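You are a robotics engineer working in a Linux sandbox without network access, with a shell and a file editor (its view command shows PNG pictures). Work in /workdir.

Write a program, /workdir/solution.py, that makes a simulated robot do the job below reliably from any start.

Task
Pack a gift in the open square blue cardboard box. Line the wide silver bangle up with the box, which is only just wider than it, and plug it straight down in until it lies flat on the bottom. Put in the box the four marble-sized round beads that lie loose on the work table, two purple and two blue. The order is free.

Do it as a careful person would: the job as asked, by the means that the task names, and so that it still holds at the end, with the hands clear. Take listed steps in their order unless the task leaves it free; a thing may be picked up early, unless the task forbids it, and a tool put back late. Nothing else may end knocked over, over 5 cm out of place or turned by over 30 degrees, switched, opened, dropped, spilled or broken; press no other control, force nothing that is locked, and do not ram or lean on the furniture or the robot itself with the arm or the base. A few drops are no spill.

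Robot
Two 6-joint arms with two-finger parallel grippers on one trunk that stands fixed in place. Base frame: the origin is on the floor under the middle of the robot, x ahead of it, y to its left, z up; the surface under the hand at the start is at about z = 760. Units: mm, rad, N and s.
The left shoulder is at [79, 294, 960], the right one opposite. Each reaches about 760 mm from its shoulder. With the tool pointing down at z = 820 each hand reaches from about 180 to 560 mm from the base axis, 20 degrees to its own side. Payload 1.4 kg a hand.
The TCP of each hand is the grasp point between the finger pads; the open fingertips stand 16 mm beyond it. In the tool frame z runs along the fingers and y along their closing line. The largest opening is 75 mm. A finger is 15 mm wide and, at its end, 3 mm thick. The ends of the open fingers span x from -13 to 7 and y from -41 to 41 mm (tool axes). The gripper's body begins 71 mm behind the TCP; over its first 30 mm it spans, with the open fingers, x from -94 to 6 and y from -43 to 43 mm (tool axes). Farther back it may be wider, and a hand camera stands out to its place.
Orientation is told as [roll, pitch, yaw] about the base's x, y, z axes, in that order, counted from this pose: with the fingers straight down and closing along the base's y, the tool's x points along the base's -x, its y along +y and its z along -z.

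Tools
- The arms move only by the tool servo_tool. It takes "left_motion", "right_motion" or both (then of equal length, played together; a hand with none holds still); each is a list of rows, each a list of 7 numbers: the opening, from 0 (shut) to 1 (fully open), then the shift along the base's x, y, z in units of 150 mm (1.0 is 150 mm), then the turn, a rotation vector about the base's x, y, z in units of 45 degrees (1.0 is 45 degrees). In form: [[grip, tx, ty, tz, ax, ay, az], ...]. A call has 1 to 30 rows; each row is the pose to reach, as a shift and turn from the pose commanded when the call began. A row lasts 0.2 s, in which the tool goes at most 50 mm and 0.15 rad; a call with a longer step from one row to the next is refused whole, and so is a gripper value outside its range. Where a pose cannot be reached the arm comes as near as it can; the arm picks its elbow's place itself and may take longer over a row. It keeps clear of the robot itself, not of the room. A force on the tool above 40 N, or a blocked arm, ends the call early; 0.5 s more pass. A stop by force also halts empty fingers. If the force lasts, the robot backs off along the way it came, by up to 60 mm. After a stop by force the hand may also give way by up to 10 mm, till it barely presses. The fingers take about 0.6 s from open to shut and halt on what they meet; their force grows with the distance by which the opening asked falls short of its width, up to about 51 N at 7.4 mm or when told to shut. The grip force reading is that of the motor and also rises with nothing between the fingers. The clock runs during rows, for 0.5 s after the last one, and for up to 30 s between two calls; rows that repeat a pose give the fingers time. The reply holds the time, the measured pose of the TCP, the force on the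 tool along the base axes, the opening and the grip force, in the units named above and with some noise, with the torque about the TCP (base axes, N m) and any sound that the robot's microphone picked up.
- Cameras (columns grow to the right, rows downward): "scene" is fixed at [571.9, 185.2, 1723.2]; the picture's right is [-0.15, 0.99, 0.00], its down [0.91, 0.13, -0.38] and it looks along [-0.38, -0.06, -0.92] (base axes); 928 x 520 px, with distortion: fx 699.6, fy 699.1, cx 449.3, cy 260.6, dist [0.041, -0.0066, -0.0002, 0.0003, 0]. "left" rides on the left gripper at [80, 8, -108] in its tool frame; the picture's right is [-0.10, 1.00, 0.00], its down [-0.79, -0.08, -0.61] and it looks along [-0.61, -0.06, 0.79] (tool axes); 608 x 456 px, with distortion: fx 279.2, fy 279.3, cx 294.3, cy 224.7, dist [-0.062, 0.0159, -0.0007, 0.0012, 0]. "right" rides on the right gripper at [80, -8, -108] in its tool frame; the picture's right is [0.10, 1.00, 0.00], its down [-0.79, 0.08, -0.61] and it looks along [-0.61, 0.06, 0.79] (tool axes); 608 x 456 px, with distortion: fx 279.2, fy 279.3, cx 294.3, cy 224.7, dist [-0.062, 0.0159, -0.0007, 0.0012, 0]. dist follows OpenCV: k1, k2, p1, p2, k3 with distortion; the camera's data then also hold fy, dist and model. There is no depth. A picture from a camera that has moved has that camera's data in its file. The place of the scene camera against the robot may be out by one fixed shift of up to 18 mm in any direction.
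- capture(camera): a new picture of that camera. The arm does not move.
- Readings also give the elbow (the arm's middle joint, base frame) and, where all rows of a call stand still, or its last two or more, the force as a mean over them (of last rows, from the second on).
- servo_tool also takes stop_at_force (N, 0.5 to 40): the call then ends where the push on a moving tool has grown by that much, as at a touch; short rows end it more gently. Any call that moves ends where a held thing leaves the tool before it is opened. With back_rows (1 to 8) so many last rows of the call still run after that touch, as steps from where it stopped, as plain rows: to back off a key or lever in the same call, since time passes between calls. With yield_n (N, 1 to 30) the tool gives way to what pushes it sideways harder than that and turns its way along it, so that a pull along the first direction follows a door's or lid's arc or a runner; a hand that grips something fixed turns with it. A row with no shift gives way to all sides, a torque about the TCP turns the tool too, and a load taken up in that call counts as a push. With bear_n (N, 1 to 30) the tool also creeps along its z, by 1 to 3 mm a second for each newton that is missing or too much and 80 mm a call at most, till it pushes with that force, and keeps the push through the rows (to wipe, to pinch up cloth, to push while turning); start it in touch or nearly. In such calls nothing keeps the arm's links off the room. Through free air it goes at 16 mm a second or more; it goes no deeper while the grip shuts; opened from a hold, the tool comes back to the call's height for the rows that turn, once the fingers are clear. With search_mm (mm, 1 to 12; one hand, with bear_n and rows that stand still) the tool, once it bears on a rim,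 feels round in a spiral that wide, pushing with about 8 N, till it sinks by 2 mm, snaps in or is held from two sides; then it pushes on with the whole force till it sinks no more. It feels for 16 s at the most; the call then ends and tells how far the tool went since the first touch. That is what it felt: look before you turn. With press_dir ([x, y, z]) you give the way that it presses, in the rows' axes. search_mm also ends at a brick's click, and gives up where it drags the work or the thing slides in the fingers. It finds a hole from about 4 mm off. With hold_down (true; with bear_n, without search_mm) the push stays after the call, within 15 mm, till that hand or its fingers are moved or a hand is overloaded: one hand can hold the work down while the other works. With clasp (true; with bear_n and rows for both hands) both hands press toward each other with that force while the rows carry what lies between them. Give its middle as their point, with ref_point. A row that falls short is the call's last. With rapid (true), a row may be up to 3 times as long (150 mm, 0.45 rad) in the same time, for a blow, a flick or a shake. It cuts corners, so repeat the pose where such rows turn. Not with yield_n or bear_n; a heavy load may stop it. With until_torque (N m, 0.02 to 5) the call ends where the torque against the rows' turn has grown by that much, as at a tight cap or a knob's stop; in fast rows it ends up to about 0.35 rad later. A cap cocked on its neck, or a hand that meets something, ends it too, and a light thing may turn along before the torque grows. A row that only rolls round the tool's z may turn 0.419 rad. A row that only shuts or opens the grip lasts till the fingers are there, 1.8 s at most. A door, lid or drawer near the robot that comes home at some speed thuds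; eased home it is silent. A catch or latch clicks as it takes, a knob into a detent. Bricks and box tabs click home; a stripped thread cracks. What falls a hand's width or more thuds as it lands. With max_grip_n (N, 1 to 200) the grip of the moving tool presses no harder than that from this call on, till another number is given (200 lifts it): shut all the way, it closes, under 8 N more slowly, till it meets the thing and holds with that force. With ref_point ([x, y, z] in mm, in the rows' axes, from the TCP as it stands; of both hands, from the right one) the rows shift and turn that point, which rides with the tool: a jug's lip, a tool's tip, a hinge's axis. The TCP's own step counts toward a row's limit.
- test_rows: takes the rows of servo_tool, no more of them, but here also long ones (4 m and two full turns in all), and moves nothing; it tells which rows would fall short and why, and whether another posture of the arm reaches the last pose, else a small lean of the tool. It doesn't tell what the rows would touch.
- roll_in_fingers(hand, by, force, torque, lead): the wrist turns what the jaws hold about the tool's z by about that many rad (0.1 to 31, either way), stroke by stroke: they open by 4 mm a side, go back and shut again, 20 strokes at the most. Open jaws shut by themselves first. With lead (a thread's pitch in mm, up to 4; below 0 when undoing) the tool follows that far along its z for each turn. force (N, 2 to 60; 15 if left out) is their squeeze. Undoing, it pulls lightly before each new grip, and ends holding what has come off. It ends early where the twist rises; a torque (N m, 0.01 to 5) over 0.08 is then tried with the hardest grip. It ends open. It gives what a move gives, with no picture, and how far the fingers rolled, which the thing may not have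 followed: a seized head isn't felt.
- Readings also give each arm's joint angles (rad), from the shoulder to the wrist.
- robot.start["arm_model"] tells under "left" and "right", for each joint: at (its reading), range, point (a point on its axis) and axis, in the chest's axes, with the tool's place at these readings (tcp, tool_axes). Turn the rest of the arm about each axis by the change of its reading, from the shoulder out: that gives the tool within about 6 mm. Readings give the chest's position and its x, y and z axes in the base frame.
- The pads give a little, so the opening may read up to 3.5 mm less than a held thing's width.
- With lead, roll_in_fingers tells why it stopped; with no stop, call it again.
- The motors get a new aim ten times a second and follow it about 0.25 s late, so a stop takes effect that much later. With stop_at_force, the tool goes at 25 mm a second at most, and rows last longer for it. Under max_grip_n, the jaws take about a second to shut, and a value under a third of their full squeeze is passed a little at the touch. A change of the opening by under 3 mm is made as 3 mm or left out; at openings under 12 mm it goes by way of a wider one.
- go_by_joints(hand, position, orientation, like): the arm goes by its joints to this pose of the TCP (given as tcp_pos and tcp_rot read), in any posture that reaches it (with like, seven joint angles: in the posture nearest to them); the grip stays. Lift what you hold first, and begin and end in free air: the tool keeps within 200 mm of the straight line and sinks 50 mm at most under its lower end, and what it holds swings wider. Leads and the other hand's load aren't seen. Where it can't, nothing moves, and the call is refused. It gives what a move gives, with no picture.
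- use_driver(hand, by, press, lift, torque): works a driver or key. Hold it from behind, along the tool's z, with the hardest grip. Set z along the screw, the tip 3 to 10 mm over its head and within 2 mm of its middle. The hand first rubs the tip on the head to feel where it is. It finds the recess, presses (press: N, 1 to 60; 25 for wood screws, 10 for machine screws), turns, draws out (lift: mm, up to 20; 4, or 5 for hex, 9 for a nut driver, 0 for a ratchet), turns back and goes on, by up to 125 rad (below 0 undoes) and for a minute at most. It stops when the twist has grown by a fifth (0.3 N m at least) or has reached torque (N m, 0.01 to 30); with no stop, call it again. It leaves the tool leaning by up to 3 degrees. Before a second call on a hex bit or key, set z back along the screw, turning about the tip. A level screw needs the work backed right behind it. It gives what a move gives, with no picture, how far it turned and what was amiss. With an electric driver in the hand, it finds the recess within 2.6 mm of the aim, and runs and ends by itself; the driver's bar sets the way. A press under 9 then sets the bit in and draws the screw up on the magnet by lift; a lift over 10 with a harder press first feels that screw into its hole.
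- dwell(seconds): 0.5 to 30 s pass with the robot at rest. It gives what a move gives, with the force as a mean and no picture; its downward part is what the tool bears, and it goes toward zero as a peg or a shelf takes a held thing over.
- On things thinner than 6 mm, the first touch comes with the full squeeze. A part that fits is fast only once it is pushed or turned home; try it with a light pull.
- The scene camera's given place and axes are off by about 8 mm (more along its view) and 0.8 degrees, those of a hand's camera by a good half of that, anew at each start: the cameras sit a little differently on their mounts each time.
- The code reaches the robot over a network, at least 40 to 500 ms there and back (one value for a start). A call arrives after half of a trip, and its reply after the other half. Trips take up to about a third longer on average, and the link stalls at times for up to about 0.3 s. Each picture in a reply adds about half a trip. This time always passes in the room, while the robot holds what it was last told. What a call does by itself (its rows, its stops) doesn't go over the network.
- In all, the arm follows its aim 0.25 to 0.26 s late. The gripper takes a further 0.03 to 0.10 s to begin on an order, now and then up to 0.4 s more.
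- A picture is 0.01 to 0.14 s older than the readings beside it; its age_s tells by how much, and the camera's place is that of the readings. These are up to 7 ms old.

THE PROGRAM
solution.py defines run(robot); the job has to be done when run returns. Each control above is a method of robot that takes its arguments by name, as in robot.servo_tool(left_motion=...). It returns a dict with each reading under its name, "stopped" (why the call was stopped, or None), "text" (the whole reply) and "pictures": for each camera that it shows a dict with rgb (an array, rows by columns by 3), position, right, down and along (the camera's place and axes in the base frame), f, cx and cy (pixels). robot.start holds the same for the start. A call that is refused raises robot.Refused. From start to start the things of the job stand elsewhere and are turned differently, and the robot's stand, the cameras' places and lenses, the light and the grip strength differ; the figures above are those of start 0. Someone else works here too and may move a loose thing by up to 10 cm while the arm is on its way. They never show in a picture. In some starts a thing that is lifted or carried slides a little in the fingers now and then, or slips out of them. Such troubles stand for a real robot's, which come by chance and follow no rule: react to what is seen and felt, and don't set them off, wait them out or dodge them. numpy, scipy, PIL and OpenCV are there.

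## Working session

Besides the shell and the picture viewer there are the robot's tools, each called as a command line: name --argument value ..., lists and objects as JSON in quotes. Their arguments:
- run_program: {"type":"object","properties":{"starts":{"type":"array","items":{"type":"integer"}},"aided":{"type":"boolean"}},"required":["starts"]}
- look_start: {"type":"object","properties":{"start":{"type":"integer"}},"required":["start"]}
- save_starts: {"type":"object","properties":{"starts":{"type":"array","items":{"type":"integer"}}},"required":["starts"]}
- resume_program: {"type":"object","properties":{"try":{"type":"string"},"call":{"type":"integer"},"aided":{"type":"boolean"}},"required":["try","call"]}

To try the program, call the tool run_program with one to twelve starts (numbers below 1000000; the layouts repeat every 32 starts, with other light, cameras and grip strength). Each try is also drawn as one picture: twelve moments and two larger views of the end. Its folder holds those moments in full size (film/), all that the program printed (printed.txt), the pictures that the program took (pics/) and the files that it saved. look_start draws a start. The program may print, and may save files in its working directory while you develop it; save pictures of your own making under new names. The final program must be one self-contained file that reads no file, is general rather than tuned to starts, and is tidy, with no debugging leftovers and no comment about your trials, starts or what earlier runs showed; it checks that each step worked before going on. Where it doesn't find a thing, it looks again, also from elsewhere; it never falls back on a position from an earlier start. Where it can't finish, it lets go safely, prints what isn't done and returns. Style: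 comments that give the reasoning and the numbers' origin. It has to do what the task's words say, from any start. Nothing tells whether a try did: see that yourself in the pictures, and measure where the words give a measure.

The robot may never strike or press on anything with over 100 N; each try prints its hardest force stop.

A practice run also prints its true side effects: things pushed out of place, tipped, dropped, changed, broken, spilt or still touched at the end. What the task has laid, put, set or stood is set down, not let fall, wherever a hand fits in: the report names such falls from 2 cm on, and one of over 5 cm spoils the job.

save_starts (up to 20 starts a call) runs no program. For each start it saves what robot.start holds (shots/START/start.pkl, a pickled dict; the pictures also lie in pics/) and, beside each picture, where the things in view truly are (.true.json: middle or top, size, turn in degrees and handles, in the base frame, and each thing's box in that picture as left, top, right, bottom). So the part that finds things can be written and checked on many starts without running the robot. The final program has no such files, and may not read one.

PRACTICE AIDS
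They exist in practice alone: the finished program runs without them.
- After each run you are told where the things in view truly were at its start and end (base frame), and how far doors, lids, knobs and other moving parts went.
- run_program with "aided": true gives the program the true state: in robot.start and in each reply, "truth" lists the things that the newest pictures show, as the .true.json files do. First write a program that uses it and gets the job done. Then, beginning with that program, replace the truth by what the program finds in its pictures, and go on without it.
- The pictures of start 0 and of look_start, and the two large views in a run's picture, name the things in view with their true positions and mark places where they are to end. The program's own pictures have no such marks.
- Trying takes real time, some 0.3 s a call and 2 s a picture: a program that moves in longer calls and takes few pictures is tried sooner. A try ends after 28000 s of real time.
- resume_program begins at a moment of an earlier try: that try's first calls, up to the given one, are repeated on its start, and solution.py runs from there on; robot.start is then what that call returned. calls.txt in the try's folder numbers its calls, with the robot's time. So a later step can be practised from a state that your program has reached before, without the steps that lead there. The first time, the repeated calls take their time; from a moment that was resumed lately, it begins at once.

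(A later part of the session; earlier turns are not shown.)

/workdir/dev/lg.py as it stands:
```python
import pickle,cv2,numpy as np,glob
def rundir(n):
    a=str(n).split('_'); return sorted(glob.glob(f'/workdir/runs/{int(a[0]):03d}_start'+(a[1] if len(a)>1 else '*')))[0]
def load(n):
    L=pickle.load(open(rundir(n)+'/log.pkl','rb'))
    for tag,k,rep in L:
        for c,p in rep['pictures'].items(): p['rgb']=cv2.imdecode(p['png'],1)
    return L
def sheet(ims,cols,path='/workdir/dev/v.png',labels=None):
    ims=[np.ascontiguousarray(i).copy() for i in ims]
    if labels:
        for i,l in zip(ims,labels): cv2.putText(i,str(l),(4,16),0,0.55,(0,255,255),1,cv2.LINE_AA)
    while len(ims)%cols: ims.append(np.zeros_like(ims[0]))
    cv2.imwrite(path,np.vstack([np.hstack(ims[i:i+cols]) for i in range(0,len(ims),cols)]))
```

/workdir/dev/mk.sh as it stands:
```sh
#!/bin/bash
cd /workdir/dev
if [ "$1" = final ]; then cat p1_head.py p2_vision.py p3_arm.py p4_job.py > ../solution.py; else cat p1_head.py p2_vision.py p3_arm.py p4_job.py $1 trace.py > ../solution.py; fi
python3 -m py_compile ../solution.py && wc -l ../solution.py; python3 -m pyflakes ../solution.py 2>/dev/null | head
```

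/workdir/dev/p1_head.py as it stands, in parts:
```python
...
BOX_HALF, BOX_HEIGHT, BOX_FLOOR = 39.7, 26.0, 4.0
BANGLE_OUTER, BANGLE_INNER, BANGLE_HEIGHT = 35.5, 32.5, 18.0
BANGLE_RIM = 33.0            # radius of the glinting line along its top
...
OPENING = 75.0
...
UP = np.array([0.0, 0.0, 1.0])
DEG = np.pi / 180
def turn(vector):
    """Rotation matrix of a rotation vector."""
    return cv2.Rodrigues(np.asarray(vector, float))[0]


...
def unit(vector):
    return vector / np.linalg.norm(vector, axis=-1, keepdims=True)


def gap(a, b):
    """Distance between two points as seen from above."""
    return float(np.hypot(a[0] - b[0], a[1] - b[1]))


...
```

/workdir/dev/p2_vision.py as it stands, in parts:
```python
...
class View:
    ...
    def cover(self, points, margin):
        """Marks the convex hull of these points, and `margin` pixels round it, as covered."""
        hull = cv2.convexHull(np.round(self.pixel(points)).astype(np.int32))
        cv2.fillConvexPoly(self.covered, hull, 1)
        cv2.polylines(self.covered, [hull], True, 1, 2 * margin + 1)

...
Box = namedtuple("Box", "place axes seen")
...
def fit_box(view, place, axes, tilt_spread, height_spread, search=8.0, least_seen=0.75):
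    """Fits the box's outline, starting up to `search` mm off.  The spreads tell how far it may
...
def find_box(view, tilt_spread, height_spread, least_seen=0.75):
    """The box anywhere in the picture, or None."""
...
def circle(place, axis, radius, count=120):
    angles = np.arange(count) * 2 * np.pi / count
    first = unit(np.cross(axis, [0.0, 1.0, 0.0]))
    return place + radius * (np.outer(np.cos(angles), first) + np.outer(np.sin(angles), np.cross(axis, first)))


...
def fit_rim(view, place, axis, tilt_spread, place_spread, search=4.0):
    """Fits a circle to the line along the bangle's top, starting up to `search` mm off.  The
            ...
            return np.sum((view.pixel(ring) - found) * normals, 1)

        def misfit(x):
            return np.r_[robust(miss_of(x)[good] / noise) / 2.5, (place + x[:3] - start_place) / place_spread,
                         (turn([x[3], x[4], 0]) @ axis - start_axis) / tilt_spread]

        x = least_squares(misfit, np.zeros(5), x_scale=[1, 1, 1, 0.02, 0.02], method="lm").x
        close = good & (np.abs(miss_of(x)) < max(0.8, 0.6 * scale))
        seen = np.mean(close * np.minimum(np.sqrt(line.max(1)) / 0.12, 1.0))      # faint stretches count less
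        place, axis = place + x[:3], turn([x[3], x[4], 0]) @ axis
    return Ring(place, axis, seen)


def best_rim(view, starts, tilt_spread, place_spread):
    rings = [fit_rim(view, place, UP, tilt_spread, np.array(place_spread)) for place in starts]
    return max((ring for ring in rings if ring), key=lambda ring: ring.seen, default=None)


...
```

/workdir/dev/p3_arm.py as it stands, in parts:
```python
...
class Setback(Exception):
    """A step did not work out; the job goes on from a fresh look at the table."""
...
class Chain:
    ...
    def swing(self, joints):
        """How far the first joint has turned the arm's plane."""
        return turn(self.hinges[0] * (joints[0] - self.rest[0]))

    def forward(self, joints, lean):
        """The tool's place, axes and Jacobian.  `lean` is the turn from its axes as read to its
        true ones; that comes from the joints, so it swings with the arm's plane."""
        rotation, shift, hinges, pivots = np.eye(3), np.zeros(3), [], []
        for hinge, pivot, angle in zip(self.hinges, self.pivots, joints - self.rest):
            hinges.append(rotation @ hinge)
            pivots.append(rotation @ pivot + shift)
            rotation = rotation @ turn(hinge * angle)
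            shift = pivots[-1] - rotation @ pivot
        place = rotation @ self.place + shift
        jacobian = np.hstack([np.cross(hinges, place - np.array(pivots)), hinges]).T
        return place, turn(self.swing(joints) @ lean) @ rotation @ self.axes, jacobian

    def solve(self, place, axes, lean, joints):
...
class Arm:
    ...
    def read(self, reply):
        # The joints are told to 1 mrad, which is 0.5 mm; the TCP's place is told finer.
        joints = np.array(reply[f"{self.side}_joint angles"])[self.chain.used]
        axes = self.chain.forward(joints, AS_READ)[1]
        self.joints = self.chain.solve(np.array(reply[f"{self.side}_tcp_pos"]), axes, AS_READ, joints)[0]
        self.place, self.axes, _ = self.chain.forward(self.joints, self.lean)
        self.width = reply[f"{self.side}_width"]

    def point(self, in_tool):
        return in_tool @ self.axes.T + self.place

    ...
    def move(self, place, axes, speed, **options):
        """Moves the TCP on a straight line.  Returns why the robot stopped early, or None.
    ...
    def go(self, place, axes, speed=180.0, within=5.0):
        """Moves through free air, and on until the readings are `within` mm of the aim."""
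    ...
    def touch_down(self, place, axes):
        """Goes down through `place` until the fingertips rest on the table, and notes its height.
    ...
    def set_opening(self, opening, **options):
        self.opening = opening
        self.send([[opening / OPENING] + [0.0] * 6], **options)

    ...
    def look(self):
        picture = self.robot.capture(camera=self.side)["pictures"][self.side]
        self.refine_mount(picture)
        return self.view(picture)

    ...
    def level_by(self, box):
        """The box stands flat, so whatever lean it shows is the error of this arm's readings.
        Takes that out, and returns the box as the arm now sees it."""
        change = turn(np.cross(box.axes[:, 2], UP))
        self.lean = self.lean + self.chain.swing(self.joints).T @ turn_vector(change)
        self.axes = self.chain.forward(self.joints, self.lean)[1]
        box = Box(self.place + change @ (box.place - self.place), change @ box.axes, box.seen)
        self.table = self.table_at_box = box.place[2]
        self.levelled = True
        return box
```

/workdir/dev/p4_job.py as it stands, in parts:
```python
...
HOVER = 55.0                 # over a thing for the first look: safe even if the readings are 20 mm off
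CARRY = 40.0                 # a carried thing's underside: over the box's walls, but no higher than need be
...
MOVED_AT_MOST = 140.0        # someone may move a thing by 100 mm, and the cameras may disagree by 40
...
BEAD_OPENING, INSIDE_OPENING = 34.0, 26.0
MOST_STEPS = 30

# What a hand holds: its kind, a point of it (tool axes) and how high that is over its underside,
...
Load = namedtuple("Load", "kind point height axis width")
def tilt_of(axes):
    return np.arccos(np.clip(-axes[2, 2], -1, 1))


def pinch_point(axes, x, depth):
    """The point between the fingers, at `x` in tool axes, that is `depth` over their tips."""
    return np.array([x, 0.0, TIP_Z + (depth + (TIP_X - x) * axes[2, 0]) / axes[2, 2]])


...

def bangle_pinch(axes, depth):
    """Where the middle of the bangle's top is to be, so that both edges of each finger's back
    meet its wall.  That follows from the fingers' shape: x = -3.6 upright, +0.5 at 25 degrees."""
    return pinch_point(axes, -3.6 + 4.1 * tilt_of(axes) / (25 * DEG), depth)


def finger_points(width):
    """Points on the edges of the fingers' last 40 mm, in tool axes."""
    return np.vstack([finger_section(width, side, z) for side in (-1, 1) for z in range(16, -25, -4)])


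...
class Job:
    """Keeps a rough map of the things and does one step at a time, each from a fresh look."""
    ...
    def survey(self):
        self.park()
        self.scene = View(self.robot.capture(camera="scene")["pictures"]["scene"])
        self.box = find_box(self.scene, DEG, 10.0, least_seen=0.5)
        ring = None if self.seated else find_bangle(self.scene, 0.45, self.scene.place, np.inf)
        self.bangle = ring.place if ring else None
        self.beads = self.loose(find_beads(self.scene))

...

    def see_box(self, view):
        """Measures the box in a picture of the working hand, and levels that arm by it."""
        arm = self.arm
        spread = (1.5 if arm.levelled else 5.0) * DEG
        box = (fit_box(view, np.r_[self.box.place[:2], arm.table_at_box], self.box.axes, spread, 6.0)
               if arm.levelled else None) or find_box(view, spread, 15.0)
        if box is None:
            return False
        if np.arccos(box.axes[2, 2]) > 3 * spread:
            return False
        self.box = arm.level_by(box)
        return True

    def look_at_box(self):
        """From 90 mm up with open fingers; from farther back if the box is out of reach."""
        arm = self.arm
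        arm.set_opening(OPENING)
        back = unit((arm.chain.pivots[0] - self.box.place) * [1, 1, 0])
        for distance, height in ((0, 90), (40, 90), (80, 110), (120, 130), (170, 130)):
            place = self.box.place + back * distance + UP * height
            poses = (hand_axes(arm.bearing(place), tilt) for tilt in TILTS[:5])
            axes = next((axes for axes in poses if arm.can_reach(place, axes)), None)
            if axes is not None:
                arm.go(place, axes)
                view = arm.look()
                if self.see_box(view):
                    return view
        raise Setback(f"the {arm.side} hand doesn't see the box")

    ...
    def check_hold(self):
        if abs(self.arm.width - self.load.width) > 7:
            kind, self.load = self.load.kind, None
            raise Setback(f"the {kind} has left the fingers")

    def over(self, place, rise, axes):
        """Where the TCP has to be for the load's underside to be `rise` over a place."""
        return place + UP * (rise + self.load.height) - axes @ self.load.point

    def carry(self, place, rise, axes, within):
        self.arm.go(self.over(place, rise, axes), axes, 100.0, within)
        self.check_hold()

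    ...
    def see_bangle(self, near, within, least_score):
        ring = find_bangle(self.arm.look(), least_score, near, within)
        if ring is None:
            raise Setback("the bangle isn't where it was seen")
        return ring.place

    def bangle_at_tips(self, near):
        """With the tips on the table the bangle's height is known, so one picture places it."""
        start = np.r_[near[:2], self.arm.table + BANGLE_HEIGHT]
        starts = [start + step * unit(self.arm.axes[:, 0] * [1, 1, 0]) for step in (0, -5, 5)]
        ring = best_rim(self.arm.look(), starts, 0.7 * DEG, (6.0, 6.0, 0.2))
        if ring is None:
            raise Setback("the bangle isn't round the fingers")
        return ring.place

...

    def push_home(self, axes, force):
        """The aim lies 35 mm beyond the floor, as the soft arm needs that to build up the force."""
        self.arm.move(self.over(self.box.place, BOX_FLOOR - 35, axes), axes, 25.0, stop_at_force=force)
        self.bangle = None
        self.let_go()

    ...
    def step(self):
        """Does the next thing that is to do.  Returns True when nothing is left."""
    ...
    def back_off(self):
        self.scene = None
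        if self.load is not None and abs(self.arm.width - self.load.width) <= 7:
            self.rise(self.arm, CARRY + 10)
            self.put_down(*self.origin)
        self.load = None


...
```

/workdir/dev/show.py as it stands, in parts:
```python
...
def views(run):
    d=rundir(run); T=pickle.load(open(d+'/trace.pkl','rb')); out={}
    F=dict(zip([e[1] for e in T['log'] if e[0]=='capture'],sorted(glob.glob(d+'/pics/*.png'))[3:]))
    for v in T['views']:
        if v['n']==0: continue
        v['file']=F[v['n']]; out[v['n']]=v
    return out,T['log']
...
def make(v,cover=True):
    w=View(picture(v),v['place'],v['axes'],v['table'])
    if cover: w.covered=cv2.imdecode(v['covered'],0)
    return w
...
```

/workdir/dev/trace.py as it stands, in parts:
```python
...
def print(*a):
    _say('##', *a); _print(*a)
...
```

```bash
cd /workdir/dev; python3 tt.py 11_1 3 85
```

```text
[3] scene TRUE ban(380,260,769/0) box(414,48,773/0) | Box [416.6 40.1 755.2] yaw 85.4 lean [-0.1 0] 0.99 | Ring [379.8 250.4 761] lean [-0.7 -0.3] 0.93 | Bead [314 -302.9 768] [316.3 -299.3 772.4] 0.77 | Bead [298.1 -240.1 768] [298.9 -238.9 769.6] 0.79 | Bead [289.8 -135.5 768] [279.2 -147.7 748] 0
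[5] t=12 l opening 75 -> 74.9 force 0.1 moved [0.1 0 0.1] F [-0.8, -2.8, -1.1]
[6] t=16 l to [416.6 40.1 845.2] rpy [-0 -15 -36.1] err [-0.7 -1.3 -0.2] F [0.5, -0.3, -0.6] w 74.9
[7] left TRUE ban(380,260,769/0) box(414,48,773/0) | Box [408.7 60.3 756] yaw 87.2 lean [5.4 -2.1] 1.00
[8] t=17 l opening 75 -> 74.9 force 0.1 moved [0 0.1 -0.1] F [-1.4, 2.9, -0.6]
[9] t=19 l to [417.2 57 845] rpy [0 -15 -34.2] err [0.7 1.2 -0.3] F [-5.8, 3.3, 0.6] w 74.9
[10] left TRUE ban(380,260,769/0) box(414,48,773/0) | Box [418 58.1 756.4] yaw 87.3 lean [-0.5 0.3] 1.00
[12] t=22 l to [376.8 269.2 815.1] rpy [0 0 -5.5] err [-1.1 -0.5 -0.4] F [0.3, -0.6, 2.1] w 74.9
[13] left TRUE ban(380,260,769/0) box(414,48,773/0) | Ring [378.9 263.2 778] lean [-1 -0.3] 0.43
[14] t=24 l to [375.3 263.5 806] rpy [0 0 -5.5] err [-0.3 0.4 0.4] F [-0.5, 1.0, 1.7] w 74.9
[15] left TRUE ban(380,260,769/0) box(414,48,773/0) | Ring [378.7 261.4 778.3] lean [-1.1 -0.7] 0.41
[16] t=26 l opening 26 -> 26.3 force 0.0 moved [-0.4 -0 -0.9] F [-0.1, -0.2, 1.5]
[17] t=28 l to [375.1 261.7 784.3] rpy [0 0 -5.5] err [-1.2 -0 -0] F [-2.4, 0.8, 1.4] w 26.3
[18] t=29 l to [375.1 261.7 768.3] rpy [0 0 -5.5] err [-0.9 1 9.3] F [-3.8, -0.1, 8.1] w 26.3
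[20] left TRUE ban(380,260,769/0) box(414,48,773/0) | Ring [377.4 261.2 779.8] lean [0.2 -0.3] 0.32
[21] t=37 l opening 75 -> 45.0 force 0.0 moved [0.3 -3.3 0.7] F [1.1, -1.0, -0.3]
[22] left TRUE ban(381,257,770/2) box(414,48,773/0) | Ring [370.6 260.9 779.8] lean [-0.3 0.1] 0.24
[23] t=39 l to [374.2 258.9 818.5] rpy [0 0 -5.5] err [-0.8 -0.9 -2.6] F [0.3, 0.5, -3.3] w 45.0
[24] t=42 l to [419.3 55.1 813.1] rpy [0 0 -34] err [-0.5 0.1 -2.7] F [-7.7, 6.4, -1.8] w 45.0
[25] left TRUE ban(424,45,800/3) box(414,48,773/0) | Ring [416.8 58.6 819.2] lean [-0.5 -1.1] 0.21 | Box [414 57.5 762] yaw 87.2 lean [-0.1 -0.9] 1.00
[26] t=44 l to [416.1 53.2 806.2] rpy [0 0 -34] err [1.3 0.6 0.4] F [-3.4, 3.3, 3.5] w 45.0
[27] left TRUE ban(422,43,797/3) box(414,48,773/0) | Ring [415.3 57.5 806] lean [-0.3 1.2] 0.12 | Box [414.6 56.9 761.6] yaw 87.3 lean [0.3 -0.3] 1.00
[28] t=46 l to [417.4 53.8 800.2] rpy [-0.3 -0.6 -34] err [0.7 -0.1 6] F [0.5, 0.5, 5.3] w 45.0
[29] left TRUE ban(422,43,797/3) box(414,48,773/0) | Ring [416 57.3 804.1] lean [1.5 0.6] 0.11 | Box [415.5 56.7 761.2] yaw 87.2 lean [-0 0] 0.99
[30] t=47 l to [417.6 53.1 821.3] rpy [0 0 -34] err [-0.6 -0.5 -3.2] F [1.1, 0.3, -2.1] w 45.0
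[31] left TRUE ban(423,42,807/3) box(414,48,773/0) | Ring [415 56.2 820.5] lean [0.5 -0] 0.11 | Box [413.5 56.3 762.9] yaw 87.2 lean [0.2 -0.2] 0.97
[32] t=49 l to [415.8 52.5 813.5] rpy [0 0 -34] err [0.2 0.5 -1.5] F [0.1, -0.7, 0.3] w 45.0
[33] left TRUE ban(422,43,801/4) box(414,48,773/0) | Ring [413.9 56.5 813.5] lean [2 -0.1] 0.09 | Box [414 56.2 762.9] yaw 87.3 lean [0 -0] 0.98
[34] t=51 l to [416 53 799.4] rpy [-0.1 0.1 -34.1] err [1 -1.4 7.4] F [1.8, 0.7, 2.2] w 45.2
[35] left TRUE ban(422,41,797/3) box(414,48,773/0) | Ring [414.9 55.3 806.5] lean [-0.1 1.7] 0.13 | Box [414.5 56.2 761.8] yaw 87.3 lean [-0.1 -0.2] 0.96
[36] t=53 l to [416.5 52.4 820.1] rpy [0 0 -34] err [-1.2 0.9 -3.1] F [-0.9, 0.0, -3.6] w 45.2
[37] left TRUE ban(421,43,805/4) box(414,48,773/0) | Ring [413.3 56.9 819.7] lean [0.6 0.2] 0.12 | Box [413.5 56.1 763.7] yaw 87.3 lean [0.2 0.1] 0.97
[38] t=54 l to [415.7 52.6 814] rpy [0 0 -34] err [-0.8 1.4 -2.4] F [5.8, -3.1, -0.8] w 45.2
[39] left TRUE ban(420,44,800/4) box(414,48,773/0) | Ring [412.8 57.6 818.7] lean [-3.1 0.8] 0.21 | Box [414.7 56.1 762.8] yaw 87.3 lean [-0.1 -0.1] 0.99
[40] t=56 l to [416.8 52.5 805.7] rpy [0 0 -34] err [1.7 -1.3 2.5] F [-5.0, 4.6, -0.4] w 45.2
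[41] left TRUE ban(424,41,797/3) box(414,48,773/0) | Ring [416.3 54.8 805] lean [2.7 -0.8] 0.19 | Box [413.9 56.1 762.5] yaw 87.2 lean [-0.1 0.1] 0.91
[42] t=58 l to [415.9 52.7 813.7] rpy [0 0 -34] err [-1 0.3 -3.1] F [10.7, -7.1, -1.8] w 45.2
[43] left TRUE ban(419,43,800/4) box(414,48,773/0) | Ring [412.7 56.5 817.6] lean [-3.3 1.1] 0.24 | Box [415.2 56 762.8] yaw 87.3 lean [-0 0.2] 0.95
[44] t=60 l to [417.4 52.6 802.3] rpy [0 0 -34] err [1.3 -1.2 4.8] F [-2.4, 2.3, 2.1] w 45.2
[45] left TRUE ban(423,40,797/3) box(414,48,773/0) | Ring [416.5 54.9 804] lean [2.8 -0.2] 0.18 | Box [415.2 57.5 761.9] yaw 87.4 lean [0 0.2] 0.90
[46] t=62 l to [417.5 54 823] rpy [0 0 -34] err [-2.2 0.8 -6.2] F [-5.6, 2.9, -2.8] w 45.2
[47] t=63 l to [417.5 54 823] rpy [0 0 -34] err [-1 0.7 -3.6] F [-6.8, 4.3, -3.2] w 45.2
[48] left TRUE ban(422,43,809/3) box(414,48,773/0) | Ring [414.4 58.3 819.8] lean [1.3 -0.6] 0.08 | Box [414.1 58.1 762.7] yaw 87.4 lean [0.2 -0.1] 0.97
[49] t=64 l to [416.3 54.4 815.3] rpy [0 0 -34] err [-1.1 -0 0.1] F [-0.6, 0.3, -1.0] w 45.2
[50] left TRUE ban(420,44,804/3) box(414,48,773/0) | Ring [413.1 57.9 817.7] lean [0.3 0] 0.10 | Box [414.8 56.6 762.7] yaw 87.3 lean [0 0.2] 0.98
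[51] t=66 l to [416.9 53.3 810.3] rpy [0 0 -34] err [3.2 -1 4.7] F [3.8, -3.0, -0.7] w 45.2
[52] left TRUE ban(424,40,804/3) box(414,48,773/0) | Ring [417.9 55.7 823.3] lean [-1.7 -0.1] 0.20 | Box [415.4 57.8 762.5] yaw 87.4 lean [-0.3 0.1] 0.94
[53] t=69 l to [417.2 54.6 802.2] rpy [0 0 -34] err [1.2 0.4 4.4] F [9.0, -7.0, 2.7] w 45.2
[54] left TRUE ban(422,43,797/3) box(414,48,773/0) | Ring [416.3 58.4 815.1] lean [-0.9 -0.2] 0.25 | Box [416.2 58.5 761.7] yaw 87.5 lean [0 -0.4] 0.99
[55] t=71 l to [418.3 54.8 799.7] rpy [0 0 -34] err [-0.8 -1.7 7.1] F [-6.6, 4.1, 2.3] w 45.2
[56] left TRUE ban(422,43,797/3) box(414,48,773/0) | Ring [415.5 56.5 815.3] lean [-0.5 -0.1] 0.24 | Box [414.7 56.4 761.8] yaw 87.3 lean [-0 -0] 0.99
[57] t=72 l to [416.7 53.1 811.3] rpy [0 0 -34] err [0.3 0.1 -3] F [3.4, -2.8, -0.8] w 45.2
[58] left TRUE ban(422,43,797/3) box(414,48,773/0) | Ring [414.9 56.8 807.2] lean [0.1 0.4] 0.12 | Box [414.3 55.9 762.7] yaw 87.2 lean [0.1 0.2] 0.98
[59] t=74 l to [417 53.2 801.8] rpy [0.2 0.2 -34.2] err [0.7 -0 4.7] F [1.7, 0.3, 6.1] w 45.2
[60] left TRUE ban(422,42,797/3) box(414,48,773/0) | Ring [415.6 56.6 814.8] lean [-0.9 0.2] 0.22 | Box [414.7 56.7 761.4] yaw 87.2 lean [-0 -0.2] 0.99
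## the bangle doesn't find the box's mouth
[61] t=78 l to [374 258.9 811.1] rpy [0 0 -5.5] err [-3.3 2.3 -9] F [0.5, -0.7, -1.3] w 45.5
[62] t=79 l to [374 258.9 811.1] rpy [0 0 -5.5] err [0.2 0.3 -1.7] F [0.7, 0.4, -3.4] w 45.5
[63] t=82 l to [374 258.9 751.1] rpy [0 0 -5.5] err [-2.1 1.2 30] F [-1.2, -0.1, 0.2] w 45.5 STOP the force on the tool changed by as much as was asked; the commanded pose now lies on the row's line, as far along as the tool got
[64] t=84 l opening 29 -> 29.1 force 0.0 moved [-0 -0.5 -0.1] F [-0.3, -0.4, 1.2]
[65] t=85 l to [371.9 259.6 824.4] rpy [0.1 0.7 -5.6] err [0.3 -0.1 -2.5] F [0.2, 0.5, -2.1] w 29.1
[66] t=88 l to [240 515 950] rpy [0 0 50] err [0.7 -1.7 -3] F [-1.7, -3.6, -1.1] w 29.1
[67] scene TRUE ban(379,259,769/0) box(397,53,773/0) | Box [398.8 45.2 753.9] yaw 80.5 lean [-0.1 0.1] 0.93 | Ring [378.2 248.9 760.3] lean [-0.6 -0.1] 0.95 | Bead [313.9 -303 768] [313.8 -303.2 767.7] 0.81 | Bead [297.8 -240.2 768] [294.1 -245.5 761] 0.81 | Bead [289.8 -135.5 768] [278.7 -148.2 747
[69] t=91 l opening 75 -> 74.9 force 0.0 moved [-0.8 1 0.3] F [-1.6, -2.6, -1.0]
[70] t=95 l to [398.8 45.2 843.9] rpy [-0 -15 -36.9] err [-2.6 -0.2 -0.1] F [-1.0, 2.0, 0.5] w 74.9
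[71] left TRUE ban(379,259,769/0) box(397,53,773/0) | Box [399.1 61.4 756.1] yaw 82.3 lean [-0.5 0.7] 0.92
[73] t=98 l to [374.3 266.6 815.6] rpy [0 0 -6.1] err [-1.3 1 -1.6] F [-3.7, 0.3, 0.7] w 74.9
[74] left TRUE ban(379,259,769/0) box(397,53,773/0) | Ring [377.2 261.8 778.1] lean [-0.8 0.1] 0.46
[75] t=100 l to [373.7 262.2 806.1] rpy [0 0 -6.1] err [0.9 0.3 0.6] F [-0.2, 1.1, 1.4] w 74.9
[76] left TRUE ban(379,259,769/0) box(397,53,773/0) | Ring [377.9 260 778.5] lean [-1.4 -0.3] 0.43
[77] t=103 l opening 26 -> 26.0 force 0.0 moved [-1.3 -0.5 -1.1] F [0.6, 0.5, 1.1]
[78] t=104 l to [374.3 260.4 784.5] rpy [0 0 -6.1] err [0.2 0.8 0.9] F [-0.2, -0.8, 1.7] w 26.0
[79] t=106 l to [374.3 260.4 768.5] rpy [0 0 -6.1] err [-0.2 0.4 8.6] F [-1.2, 1.0, 6.7] w 26.0
[81] left TRUE ban(379,259,769/0) box(397,53,773/0) | Ring [376.5 261.1 779.4] lean [0.2 -0.3] 0.30
[82] t=113 l opening 75 -> 45.2 force 0.0 moved [-0.1 -4 1] F [2.4, -0.4, 1.0]
[83] left TRUE ban(380,256,769/0) box(397,53,773/0) | Ring [378.3 258.5 779.5] lean [-0.5 -0.1] 0.31
[84] t=116 l to [373.8 258.1 818.5] rpy [0 0 -6.1] err [-0.3 -1.2 -1.6] F [-0.1, 0.3, -3.0] w 45.2
[85] t=119 l to [394.2 64.4 813.3] rpy [0 0 -35] err [1 0.9 -1.3] F [-2.2, 2.2, -0.9] w 45.2
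```

```bash
cd /workdir/dev; python3 show.py 11_1 15 20 22 25 27 83 -n 3 -z 2.2 165 70 435 290
```

```text
(no output)
```

View /workdir/dev/v.png

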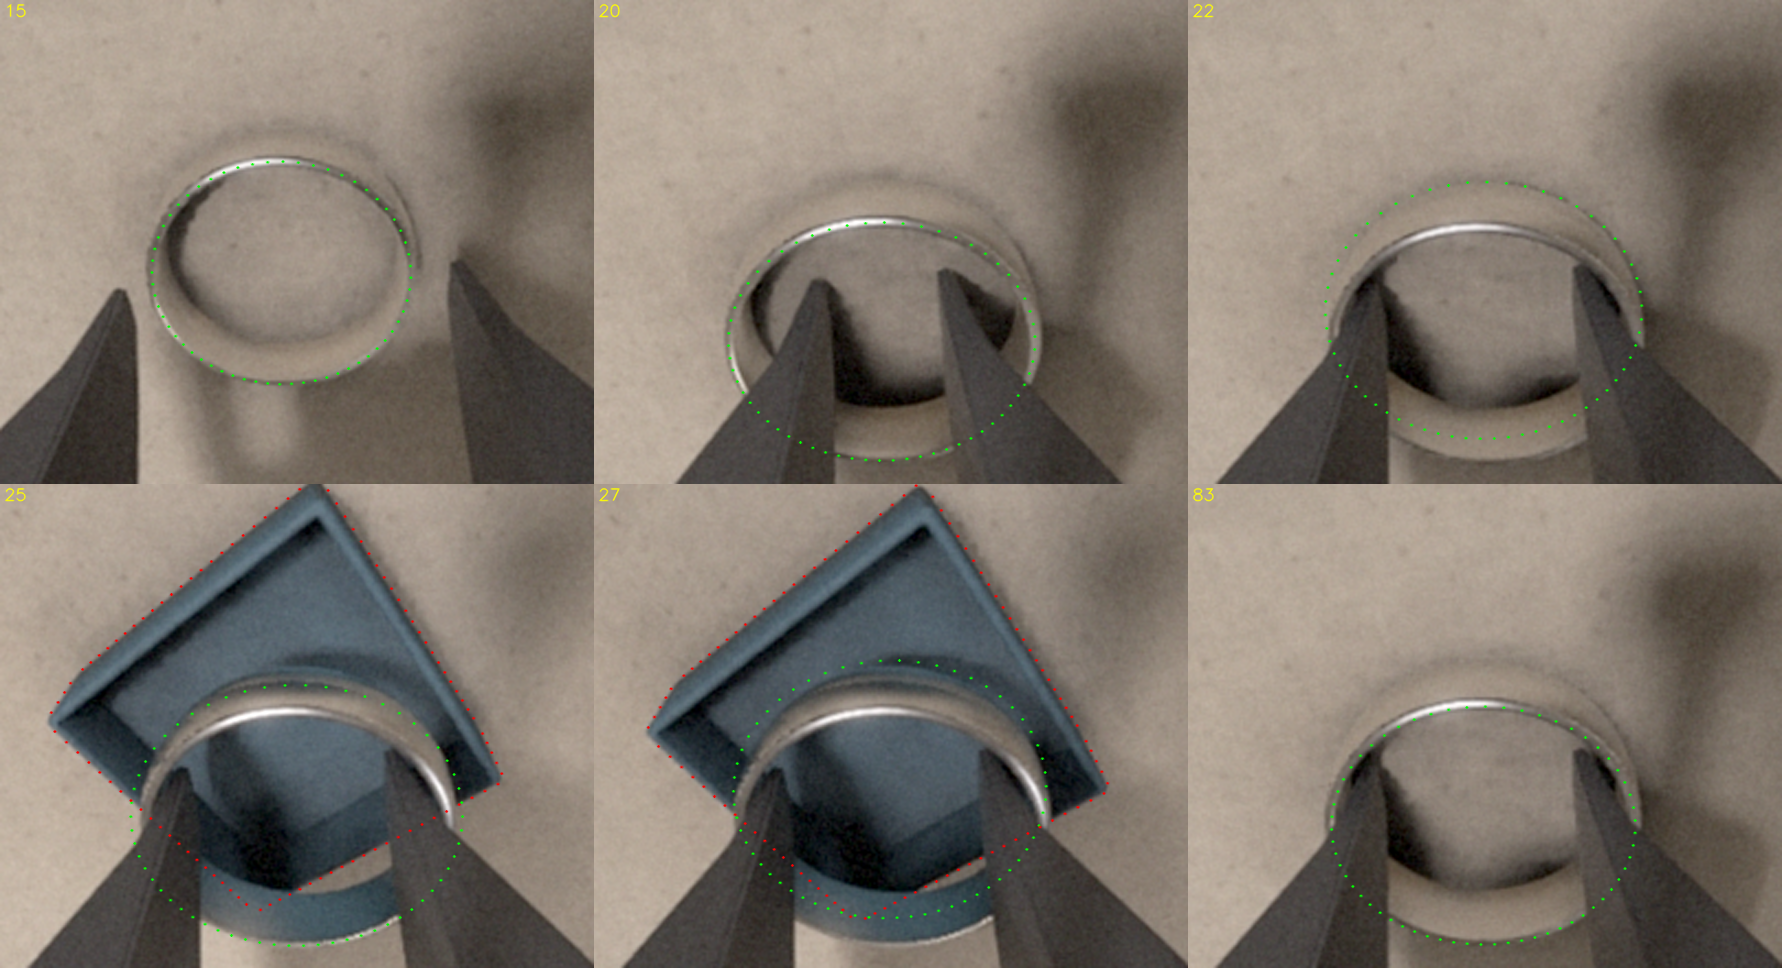

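```bash
cd /workdir/dev; python3 - <<'EOF'
s=open('p2_vision.py').read()
s=s.replace("np.minimum(np.sqrt(line.max(1)) / 0.12, 1.0))      # faint stretches count less","np.minimum(np.sqrt(line.max(1)) / 0.4, 1.0))      # faint stretches count less")
s=s.replace("def best_rim(view, starts, tilt_spread, place_spread):\n    rings = [fit_rim(view, place, UP,","def best_rim(view, starts, tilt_spread, place_spread, axis=UP):\n    rings = [fit_rim(view, place, axis,")
open('p2_vision.py','w').write(s)

s=open('p3_arm.py').read()
s=s.replace('''        """The tool's place, axes and Jacobian.  `lean` is the turn from its axes as read to its
        true ones; that comes from the joints, so it swings with the arm's plane."""''','''        """The tool's place, axes and Jacobian.  `lean` is the turn from its axes as read to its
        true ones.  That comes from the wrist: so it swings with the arm's plane, and it shifts
        the TCP as the hand tilts away from upright."""''')
s=s.replace('''        return place, turn(self.swing(joints) @ lean) @ rotation @ self.axes, jacobian
''','''        change, hand = turn(self.swing(joints) @ lean), place - pivots[3]
        tilted = hand + UP * np.linalg.norm(hand)
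        return place + change @ tilted - tilted, change @ rotation @ self.axes, jacobian
''')
a=s.index("        change = turn(np.cross(box.axes[:, 2], UP))"); b=s.index("        self.table = self.table_at_box = box.place[2]")
s=s[:a]+'''        place, axes = self.place, self.axes
        self.lean = self.lean + self.chain.swing(self.joints).T @ np.cross(box.axes[:, 2], UP)
        self.place, self.axes, _ = self.chain.forward(self.joints, self.lean)
        change = self.axes @ axes.T
        box = Box(self.place + change @ (box.place - place), change @ box.axes, box.seen)
'''+s[b:]
open('p3_arm.py','w').write(s)

s=open('p4_job.py').read()
a=s.index("    def see_box"); b=s.index("    def look_at_box")
s=s[:a]+'''    def see_box(self, view, least_seen=0.75):
        """Measures the box in a picture of the working hand, and levels that arm by it."""
        arm = self.arm
        spread = (1.5 if arm.levelled else 5.0) * DEG
        expected = np.r_[self.box.place[:2], arm.table_at_box]
        box = (arm.levelled and fit_box(view, expected, self.box.axes, spread, 6.0)) or find_box(view, spread, 15.0, least_seen)
        if box is None or np.arccos(box.axes[2, 2]) > 3 * spread:
            return False
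        self.box = arm.level_by(box)
        return True

'''+s[b:]
s=s.replace("""                if self.see_box(view):
                    return view""","""                if self.see_box(view, 0.5):              # the bangle may stick out and hide a part
                    return view""")
a=s.index("    def bangle_at_tips"); b=s.index("    def push_home")
s=s[:a]+'''    def bangle_on_table(self, near):
        """Once the table has been touched its height is known, so one picture places the bangle."""
        start = np.r_[near[:2], self.arm.table + BANGLE_HEIGHT]
        starts = [start + step * unit(self.arm.axes[:, 0] * [1, 1, 0]) for step in (0, -4, 4)]
        ring = best_rim(self.arm.look(), starts, 0.7 * DEG, (6.0, 6.0, 0.3))
        if ring is None:
            raise Setback("the bangle isn't round the fingers")
        return ring.place

    def spread(self):
        """Grips the bangle from inside, which leaves the gripping faces 44 to 52 mm apart."""
        self.arm.set_opening(OPENING, max_grip_n=200.0)
        if not 40 < self.arm.width < 58:
            self.arm.set_opening(INSIDE_OPENING)
            raise Setback("the fingers didn't catch the bangle")

    def take_bangle(self, axes):
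        """Takes it from inside: the box leaves no room for fingers outside it, and a grip on one
        wall alone would push it in askew."""
        arm, pinch = self.arm, bangle_pinch(axes)
        arm.go(self.bangle + UP * HOVER - axes @ pinch, axes)
        before, self.bangle = self.bangle, self.see_bangle(self.bangle, MOVED_AT_MOST, 0.3)
        if gap(before, self.bangle) > 30:
            return False
        arm.table = self.bangle[2] - BANGLE_HEIGHT
        arm.go(self.bangle + UP * 25 - axes @ pinch, axes, 60.0)
        top = self.see_bangle(self.bangle, 25.0, 0.25)
        arm.set_opening(INSIDE_OPENING)
        arm.move(top - axes @ pinch, axes, 60.0)
        arm.touch_down(top - UP * (BANGLE_HEIGHT - GRIP_DEPTH) - axes @ pinch, axes)
        top = self.bangle_on_table(top)
        # Tips that rub on the table while they spread would drag the hand aside.
        for _ in range(3):
            arm.go(top - axes @ pinch, axes, 30.0, np.inf)
            top = self.bangle_on_table(top)
            if np.abs((top - arm.point(pinch)) @ arm.axes).max() < 2.5:
                break
        self.spread()
        top = self.bangle_on_table(top - arm.axes[:, 1] * ((top - arm.place) @ arm.axes[:, 1]))
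        self.load = self.gripped = Load("bangle", arm.axes.T @ (top - arm.place), BANGLE_HEIGHT, arm.axes.T @ UP, arm.width)
        self.origin = top, axes
        arm.go(arm.place + UP * CARRY, axes, 60.0)
        self.check_hold()
        return True

    def see_held_bangle(self):
        """Takes a picture, measures how the bangle sits in the fingers, and hides it from other fits.
        How far off it is shows poorly, so any shift since the grip counts as a downward slide."""
        arm, view = self.arm, self.arm.look()
        starts = [arm.point(self.gripped.point) - UP * slide for slide in (0, 4, 8)]
        ring = best_rim(view, starts, 2 * DEG, (0.3, 0.3, 3.0), arm.axes @ self.gripped.axis)
        if ring is not None:
            self.load = self.load._replace(point=arm.axes.T @ (ring.place - arm.place), axis=arm.axes.T @ ring.axis)
        top = circle(arm.point(self.load.point), arm.axes @ self.load.axis, BANGLE_RIM, 24)
        bottom = top - arm.axes @ self.load.axis * BANGLE_HEIGHT
        for i in range(24):
            view.cover(np.array([top[i], top[i - 1], bottom[i], bottom[i - 1]]), 5)
        return view

    def bangle_against(self, box):
        """How far the held bangle is off a box's axis, and how high its underside is over the rim."""
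        middle = (self.arm.point(self.load.point - self.load.axis * BANGLE_HEIGHT / 2) - box.place) @ box.axes
        return np.linalg.norm(middle[:2]), middle[2] - BANGLE_HEIGHT / 2 - BOX_HEIGHT

    def line_up(self, axes):
        """Brings the bangle to within about 1 mm of the box's middle, just over its rim.  Each
        correction also goes down a little, so that no joint has to turn back for the plunge."""
        for _ in range(4):
            self.carry(self.box.place, CARRY, axes, 5.0)
            for over_rim in (9.0, 6.0, 4.0, 2.5, None):
                if not self.see_box(self.see_held_bangle()):
                    raise Setback("the box isn't to be seen under the bangle")
                miss, height = self.bangle_against(self.box)
                if height < 7 and miss < (1.0 if over_rim else 1.6):
                    return height
                if over_rim is None or miss > 10:
                    break
                self.arm.go(self.over(self.box.place, BOX_HEIGHT + over_rim, axes), axes, 30.0, np.inf)
                self.check_hold()
        raise Setback("the bangle can't be lined up with the box")

    def is_in_mouth(self, rise):
        """Whether the bangle is in the box's mouth, which the hand may have lifted by `rise`."""
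        view = self.see_held_bangle()
        boxes = [fit_box(view, self.box.place + UP * lift, self.box.axes, 4 * DEG, 20.0) for lift in {0.0, rise}]
        box = max((box for box in boxes if box), key=lambda box: box.seen, default=None)
        if box is None:
            return False
        miss, height = self.bangle_against(box)
        return miss < 2.5 and height < (0.0 if rise else -2.5) and (rise or box.axes[2, 2] > np.cos(3 * DEG))

    def plug_bangle(self, axes):
        """The box is a snug fit.  A hard push on its rim would tip it, so the bangle is first
        eased in with about 1 N for each mm of `depth`, and that is checked by eye.  In doubt the
        hand rises: if the box comes along, the bangle was in."""
        arm = self.arm
        for depth in (11.0, 16.0, 24.0):
            height = self.line_up(axes)
            arm.move(arm.place - UP * (height + depth), arm.axes, 20.0)
            self.check_hold()
            if not self.is_in_mouth(0.0):
                before = arm.place
                arm.go(before + UP * 10, axes, 30.0)
                if not self.is_in_mouth(arm.place[2] - before[2]):
                    continue
            self.push_home(axes, 24.0)
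            return
        raise Setback("the bangle doesn't find the box's mouth")

'''+s[b:]
a=s.index("def bangle_pinch"); b=s.index("def finger_points")
s=s[:a]+'''def bangle_pinch(axes):
    """Where the middle of the bangle's top is to be, so that both edges of each finger's back
    meet its wall.  That follows from the fingers' shape: x = -2.5 upright, +0.5 at 25 degrees."""
    return pinch_point(axes, -2.5 + 3.0 * tilt_of(axes) / (25 * DEG), GRIP_DEPTH)


'''+s[b:]
s=s.replace("MOST_STEPS = 30\n","GRIP_DEPTH = 12.0            # how far the tips reach into the bangle\nMOST_STEPS = 30\n")
open('p4_job.py','w').write(s)
EOF
cat > only_bangle.py <<'EOF'

def run(robot):
    job = Job(robot)
    for _ in range(5):
        try:
            job.step()
            if job.seated: break
        except Setback as setback:
            print(setback)
            job.back_off()
    job.survey()
EOF
./mk.sh only_bangle.py
cat > t14.py <<'EOF'
from show import *
np.set_printoptions(precision=1,suppress=True,linewidth=220)
V,L=views(sys.argv[1])
for n in map(int,sys.argv[2:]):
    w=make(V[n]); p=V[n]['found'][0][1][0]; away=unit((p-w.place)*[1,1,0]); o=f'{n}'
    for st in (-8,-4,0,4,8):
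        r=fit_rim(w,p+away*st,UP,.7*DEG,np.array([6,6,.3])); o+=f' | {r.place[:2]} {r.seen:.2f}' if r else ' | None'
    print(o)
EOF
python3 t14.py 11_1 15 20 22 81 83;  python3 t14.py 11_0 20 22
```

```text
1377 ../solution.py
15 | [376.7 260. ] 0.15 | [378.6 261.3] 0.26 | [378.6 261.3] 0.27 | [378.6 261.3] 0.27 | [378.5 261.2] 0.26
20 | [369.6 262.6] 0.09 | [377.5 261.2] 0.23 | [378.  261.3] 0.16 | [377.5 261.2] 0.23 | [377.6 261.2] 0.22
22 | [358.8 262.9] 0.12 | [370.6 260.9] 0.08 | [370.6 260.9] 0.08 | [380.7 259.9] 0.11 | [380.7 259.8] 0.10
81 | [368.9 262.4] 0.07 | [376.6 261.1] 0.22 | [376.6 261.2] 0.22 | [376.5 261.1] 0.21 | [376.5 261.2] 0.24
83 | [369.7 259.7] 0.05 | [379.3 259.1] 0.17 | [378.2 258.5] 0.18 | [379.2 259. ] 0.12 | [379.3 259.2] 0.15
20 | [426.1 159. ] 0.11 | [432.8 155.3] 0.26 | [432.8 155.3] 0.26 | [432.8 155.3] 0.27 | [432.9 155.3] 0.27
22 | [426. 159.] 0.06 | [432.9 155.4] 0.21 | [433.  155.4] 0.21 | [432.9 155.4] 0.21 | [432.9 155.4] 0.21
```

run_program --starts '[0,1,2,3]' --aided true

```text
start 0: the program ran to its end; ended at 73 s after 53 calls; force stops 0; side effects: none; picture: runs/012_start0/film.png
truly, at the start (base frame, mm): silver bangle middle [436.0, 153.0, 769.0], turned 56.0 degrees; gift box middle [299.0, 93.0, 773.0], turned -158.0 degrees; large amethyst bead middle [273.0, -19.0, 768.0], turned 113.0 degrees; large amethyst bead middle [311.0, 436.0, 768.0], turned -63.0 degrees; large lapis bead middle [455.0, -203.0, 768.0], turned 22.0 degrees; large lapis bead middle [425.0, -38.0, 768.0], turned -152.0 degrees; chain-nose pliers middle [580.0, 147.0, 764.0], turned -90.0 degrees; chain-nose pliers handle middle [616.0, 155.0, 764.0], turned to -0.0 degrees (shut 17.0, open 0.0); peacock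 pendant middle [588.0, 47.0, 766.0], turned -90.0 degrees; round pendant blank middle [566.0, -32.0, 761.0], turned -90.0 degrees; flat-nose pliers middle [607.0, 373.0, 764.0], turned -18.0 degrees; stone bead link middle [609.0, 63.0, 764.0], turned 90.0 degrees; wire-wrapped silk bead middle [633.0, 84.0, 765.0], turned -128.0 degrees; stone bead link middle [609.0, 32.0, 764.0], turned -90.0 degrees; stone bead link middle [653.0, 100.0, 764.0], turned 45.0 degrees; flat-nose pliers handle middle [610.0, 408.0, 764.0], turned to -0.0 degrees (shut 17.0, open 0.0)
truly, at the end (base frame, mm): silver bangle middle [299.0, 93.0, 773.0], turned 37.0 degrees; gift box middle [299.0, 93.0, 773.0], turned -158.0 degrees; large amethyst bead middle [273.0, -19.0, 768.0], turned 113.0 degrees; large amethyst bead middle [311.0, 436.0, 768.0], turned -63.0 degrees; large lapis bead middle [455.0, -203.0, 768.0], turned 22.0 degrees; large lapis bead middle [425.0, -38.0, 768.0], turned -152.0 degrees; leather polishing block middle [570.0, -480.0, 772.0], turned -20.0 degrees; howlite bead middle [560.0, -305.0, 764.0], turned 4.0 degrees; measuring jug middle [620.0, -680.0, 832.0], turned 155.0 degrees
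truly, parts that move: chain-nose pliers handle turns from 17 (shut) to 0 (open) degrees: -0 at the start, -0 to -0 on the way, -0 at the end; flat-nose pliers handle turns from 17 (shut) to 0 (open) degrees: -0 at the start, -0 to -0 on the way, -0 at the end; round-nose pliers handle turns from 17 (shut) to 0 (open) degrees: -0 at the start, -0 to -0 on the way, -0 at the end

start 1: the program ran to its end; ended at 70 s after 45 calls; force stops 1, the hardest at 61 N; side effects: none; picture: runs/012_start1/film.png
truly, at the start (base frame, mm): silver bangle middle [380.0, 260.0, 769.0], turned 3.0 degrees; gift box middle [414.0, 48.0, 773.0], turned -94.0 degrees; large amethyst bead middle [313.0, -301.0, 768.0], turned 20.0 degrees; large amethyst bead middle [266.0, 387.0, 768.0], turned 56.0 degrees; large lapis bead middle [296.0, -238.0, 768.0], turned -101.0 degrees; large lapis bead middle [287.0, -132.0, 768.0], turned -18.0 degrees; round pendant blank middle [566.0, -82.0, 761.0], turned -90.0 degrees; peacock pendant middle [588.0, -3.0, 766.0], turned -90.0 degrees; chain-nose pliers middle [580.0, 97.0, 764.0], turned -90.0 degrees; round-nose pliers handle middle [589.0, -265.0, 764.0], turned to -0.0 degrees (shut 17.0, open 0.0); stone bead link middle [609.0, -18.0, 764.0], turned -90.0 degrees; wire-wrapped silk bead middle [626.0, -44.0, 765.0], turned -91.0 degrees; stone bead link middle [609.0, 13.0, 764.0], turned 90.0 degrees; stone bead link middle [639.0, -68.0, 764.0], turned 174.0 degrees; round-nose pliers middle [613.0, -292.0, 764.0], turned 28.0 degrees; howlite bead middle [560.0, -355.0, 764.0], turned 4.0 degrees
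truly, at the end (base frame, mm): silver bangle middle [415.0, 49.0, 776.0], turned -25.0 degrees; gift box middle [415.0, 48.0, 773.0], turned -94.0 degrees; large amethyst bead middle [313.0, -301.0, 768.0], turned 20.0 degrees; large amethyst bead middle [266.0, 387.0, 768.0], turned 56.0 degrees; large lapis bead middle [296.0, -238.0, 768.0], turned -101.0 degrees; large lapis bead middle [287.0, -132.0, 768.0], turned -18.0 degrees; leather polishing block middle [570.0, -530.0, 772.0], turned -20.0 degrees; howlite bead middle [560.0, -355.0, 764.0], turned 4.0 degrees
truly, parts that move: round-nose pliers handle turns from 17 (shut) to 0 (open) degrees: -0 at the start, -0 to -0 on the way, -0 at the end; chain-nose pliers handle turns from 17 (shut) to 0 (open) degrees: -0 at the start, -0 to -0 on the way, -0 at the end; flat-nose pliers handle turns from 17 (shut) to 0 (open) degrees: -0 at the start, -0 to -0 on the way, -0 at the end

start 2: the program ran to its end; ended at 132 s after 102 calls; force stops 0; side effects: gift box was pushed out of place; picture: runs/012_start2/film.png
truly, at the start (base frame, mm): silver bangle middle [484.0, 127.0, 769.0], turned -60.0 degrees; gift box middle [496.0, 6.0, 773.0], turned 68.0 degrees; large amethyst bead middle [495.0, -247.0, 768.0], turned -170.0 degrees; large amethyst bead middle [401.0, 363.0, 768.0], turned 63.0 degrees; large lapis bead middle [361.0, -200.0, 768.0], turned 163.0 degrees; large lapis bead middle [478.0, -115.0, 768.0], turned -39.0 degrees; round pendant blank middle [616.0, -132.0, 761.0], turned -90.0 degrees; peacock pendant middle [638.0, -53.0, 766.0], turned -90.0 degrees; stone bead link middle [659.0, -68.0, 764.0], turned -90.0 degrees; chain-nose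 pliers middle [630.0, 47.0, 764.0], turned -90.0 degrees; stone bead link middle [659.0, -37.0, 764.0], turned 90.0 degrees; wire-wrapped silk bead middle [676.0, -94.0, 765.0], turned -91.0 degrees; round-nose pliers handle middle [639.0, -315.0, 764.0], turned to -0.0 degrees (shut 17.0, open 0.0); flat-nose pliers middle [657.0, 273.0, 764.0], turned -18.0 degrees
truly, at the end (base frame, mm): silver bangle middle [472.0, 121.0, 785.0], turned -69.0 degrees; gift box middle [469.0, 122.0, 773.0], turned 74.0 degrees; large amethyst bead middle [495.0, -247.0, 768.0], turned -170.0 degrees; large amethyst bead middle [401.0, 363.0, 768.0], turned 63.0 degrees; large lapis bead middle [361.0, -200.0, 768.0], turned 163.0 degrees; large lapis bead middle [478.0, -115.0, 768.0], turned -39.0 degrees; howlite bead middle [610.0, -405.0, 764.0], turned 4.0 degrees
truly, parts that move: round-nose pliers handle turns from 17 (shut) to 0 (open) degrees: -0 at the start, -0 to -0 on the way, -0 at the end; chain-nose pliers handle turns from 17 (shut) to 0 (open) degrees: -0 at the start, -0 to -0 on the way, -0 at the end; flat-nose pliers handle turns from 17 (shut) to 0 (open) degrees: -0 at the start, -0 to -0 on the way, -0 at the end; caliper slide slides from 0 (shut) to 100 (open) mm: 22 at the start, 22 to 22 on the way, 22 at the end
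the box isn't to be seen under the bangle
the left arm can't get to [343. 583. 910.]
the left arm can't get to [343. 583. 910.]
the left arm can't get to [343. 583. 910.]

start 3: the program ran to its end; ended at 45 s after 29 calls; force stops 0; side effects: bangle is still touched; picture: runs/012_start3/film.png
truly, at the start (base frame, mm): silver bangle middle [518.0, 104.0, 769.0], turned 138.0 degrees; gift box middle [435.0, -146.0, 773.0], turned -68.0 degrees; large amethyst bead middle [323.0, -186.0, 768.0], turned -155.0 degrees; large amethyst bead middle [318.0, 111.0, 768.0], turned -5.0 degrees; large lapis bead middle [440.0, -237.0, 768.0], turned 9.0 degrees; large lapis bead middle [332.0, -87.0, 768.0], turned 64.0 degrees; round pendant blank middle [616.0, -132.0, 761.0], turned -90.0 degrees; copper disc middle [615.0, 535.0, 761.0], turned -90.0 degrees; steel bench block middle [640.0, 470.0, 769.0], turned -84.0 degrees; peacock pendant middle [638.0, -53.0, 766.0], turned -90.0 degrees; flat-nose pliers middle [657.0, 273.0, 764.0], turned -18.0 degrees
truly, at the end (base frame, mm): silver bangle middle [518.0, 104.0, 811.0], turned 138.0 degrees; gift box middle [435.0, -146.0, 773.0], turned -68.0 degrees; large amethyst bead middle [323.0, -186.0, 768.0], turned -155.0 degrees; large amethyst bead middle [318.0, 111.0, 768.0], turned -5.0 degrees; large lapis bead middle [440.0, -237.0, 768.0], turned 9.0 degrees; large lapis bead middle [332.0, -87.0, 768.0], turned 64.0 degrees; chain-nose pliers middle [630.0, 47.0, 764.0], turned -90.0 degrees; chain-nose pliers handle middle [666.0, 55.0, 764.0], turned to -0.0 degrees (shut 17.0, open 0.0); peacock pendant middle [638.0, -53.0, 766.0], turned -90.0 degrees; stone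 bead link middle [659.0, -37.0, 764.0], turned 90.0 degrees; wire-wrapped silk bead middle [683.0, -16.0, 765.0], turned -128.0 degrees; flat-nose pliers middle [657.0, 273.0, 764.0], turned -18.0 degrees; stone bead link middle [703.0, 0.0, 764.0], turned 45.0 degrees; stone bead link middle [659.0, -68.0, 764.0], turned -90.0 degrees; wire-wrapped silk bead middle [744.0, 10.0, 765.0], turned -79.0 degrees; lobster clasp middle [712.0, -47.0, 762.0], turned 161.0 degrees
truly, parts that move: round-nose pliers handle turns from 17 (shut) to 0 (open) degrees: -0 at the start, -0 to -0 on the way, -0 at the end; chain-nose pliers handle turns from 17 (shut) to 0 (open) degrees: -0 at the start, -0 to -0 on the way, -0 at the end; flat-nose pliers handle turns from 17 (shut) to 0 (open) degrees: -0 at the start, -0 to -0 on the way, -0 at the end
m.chain.pivots[0]) for arm in self.arms))
  File "solution.py", line 985, in <lambda>
    return max(spots, key=lambda spot: room(spot) - 0.1 * max(gap(spot, arm.chain.pivots[0]) for arm in self.arms))
                                       ~~~~^^^^^^
  File "solution.py", line 981, in room
    bare = is_plain(self.scene.sample(self.scene.pixel(ring), self.scene.tint)).mean()
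                    ~~~~~~~~~~~~~~~~~^^^^^^^^^^^^^^^^^^^^^^^^^^^^^^^^^^^^^^^^^
  File "solution.py", line 153, in sample
    if image.ndim == 2:
       ^^^^^^^^^^
AttributeError: 'NoneType' object has no attribute 'ndim'
```

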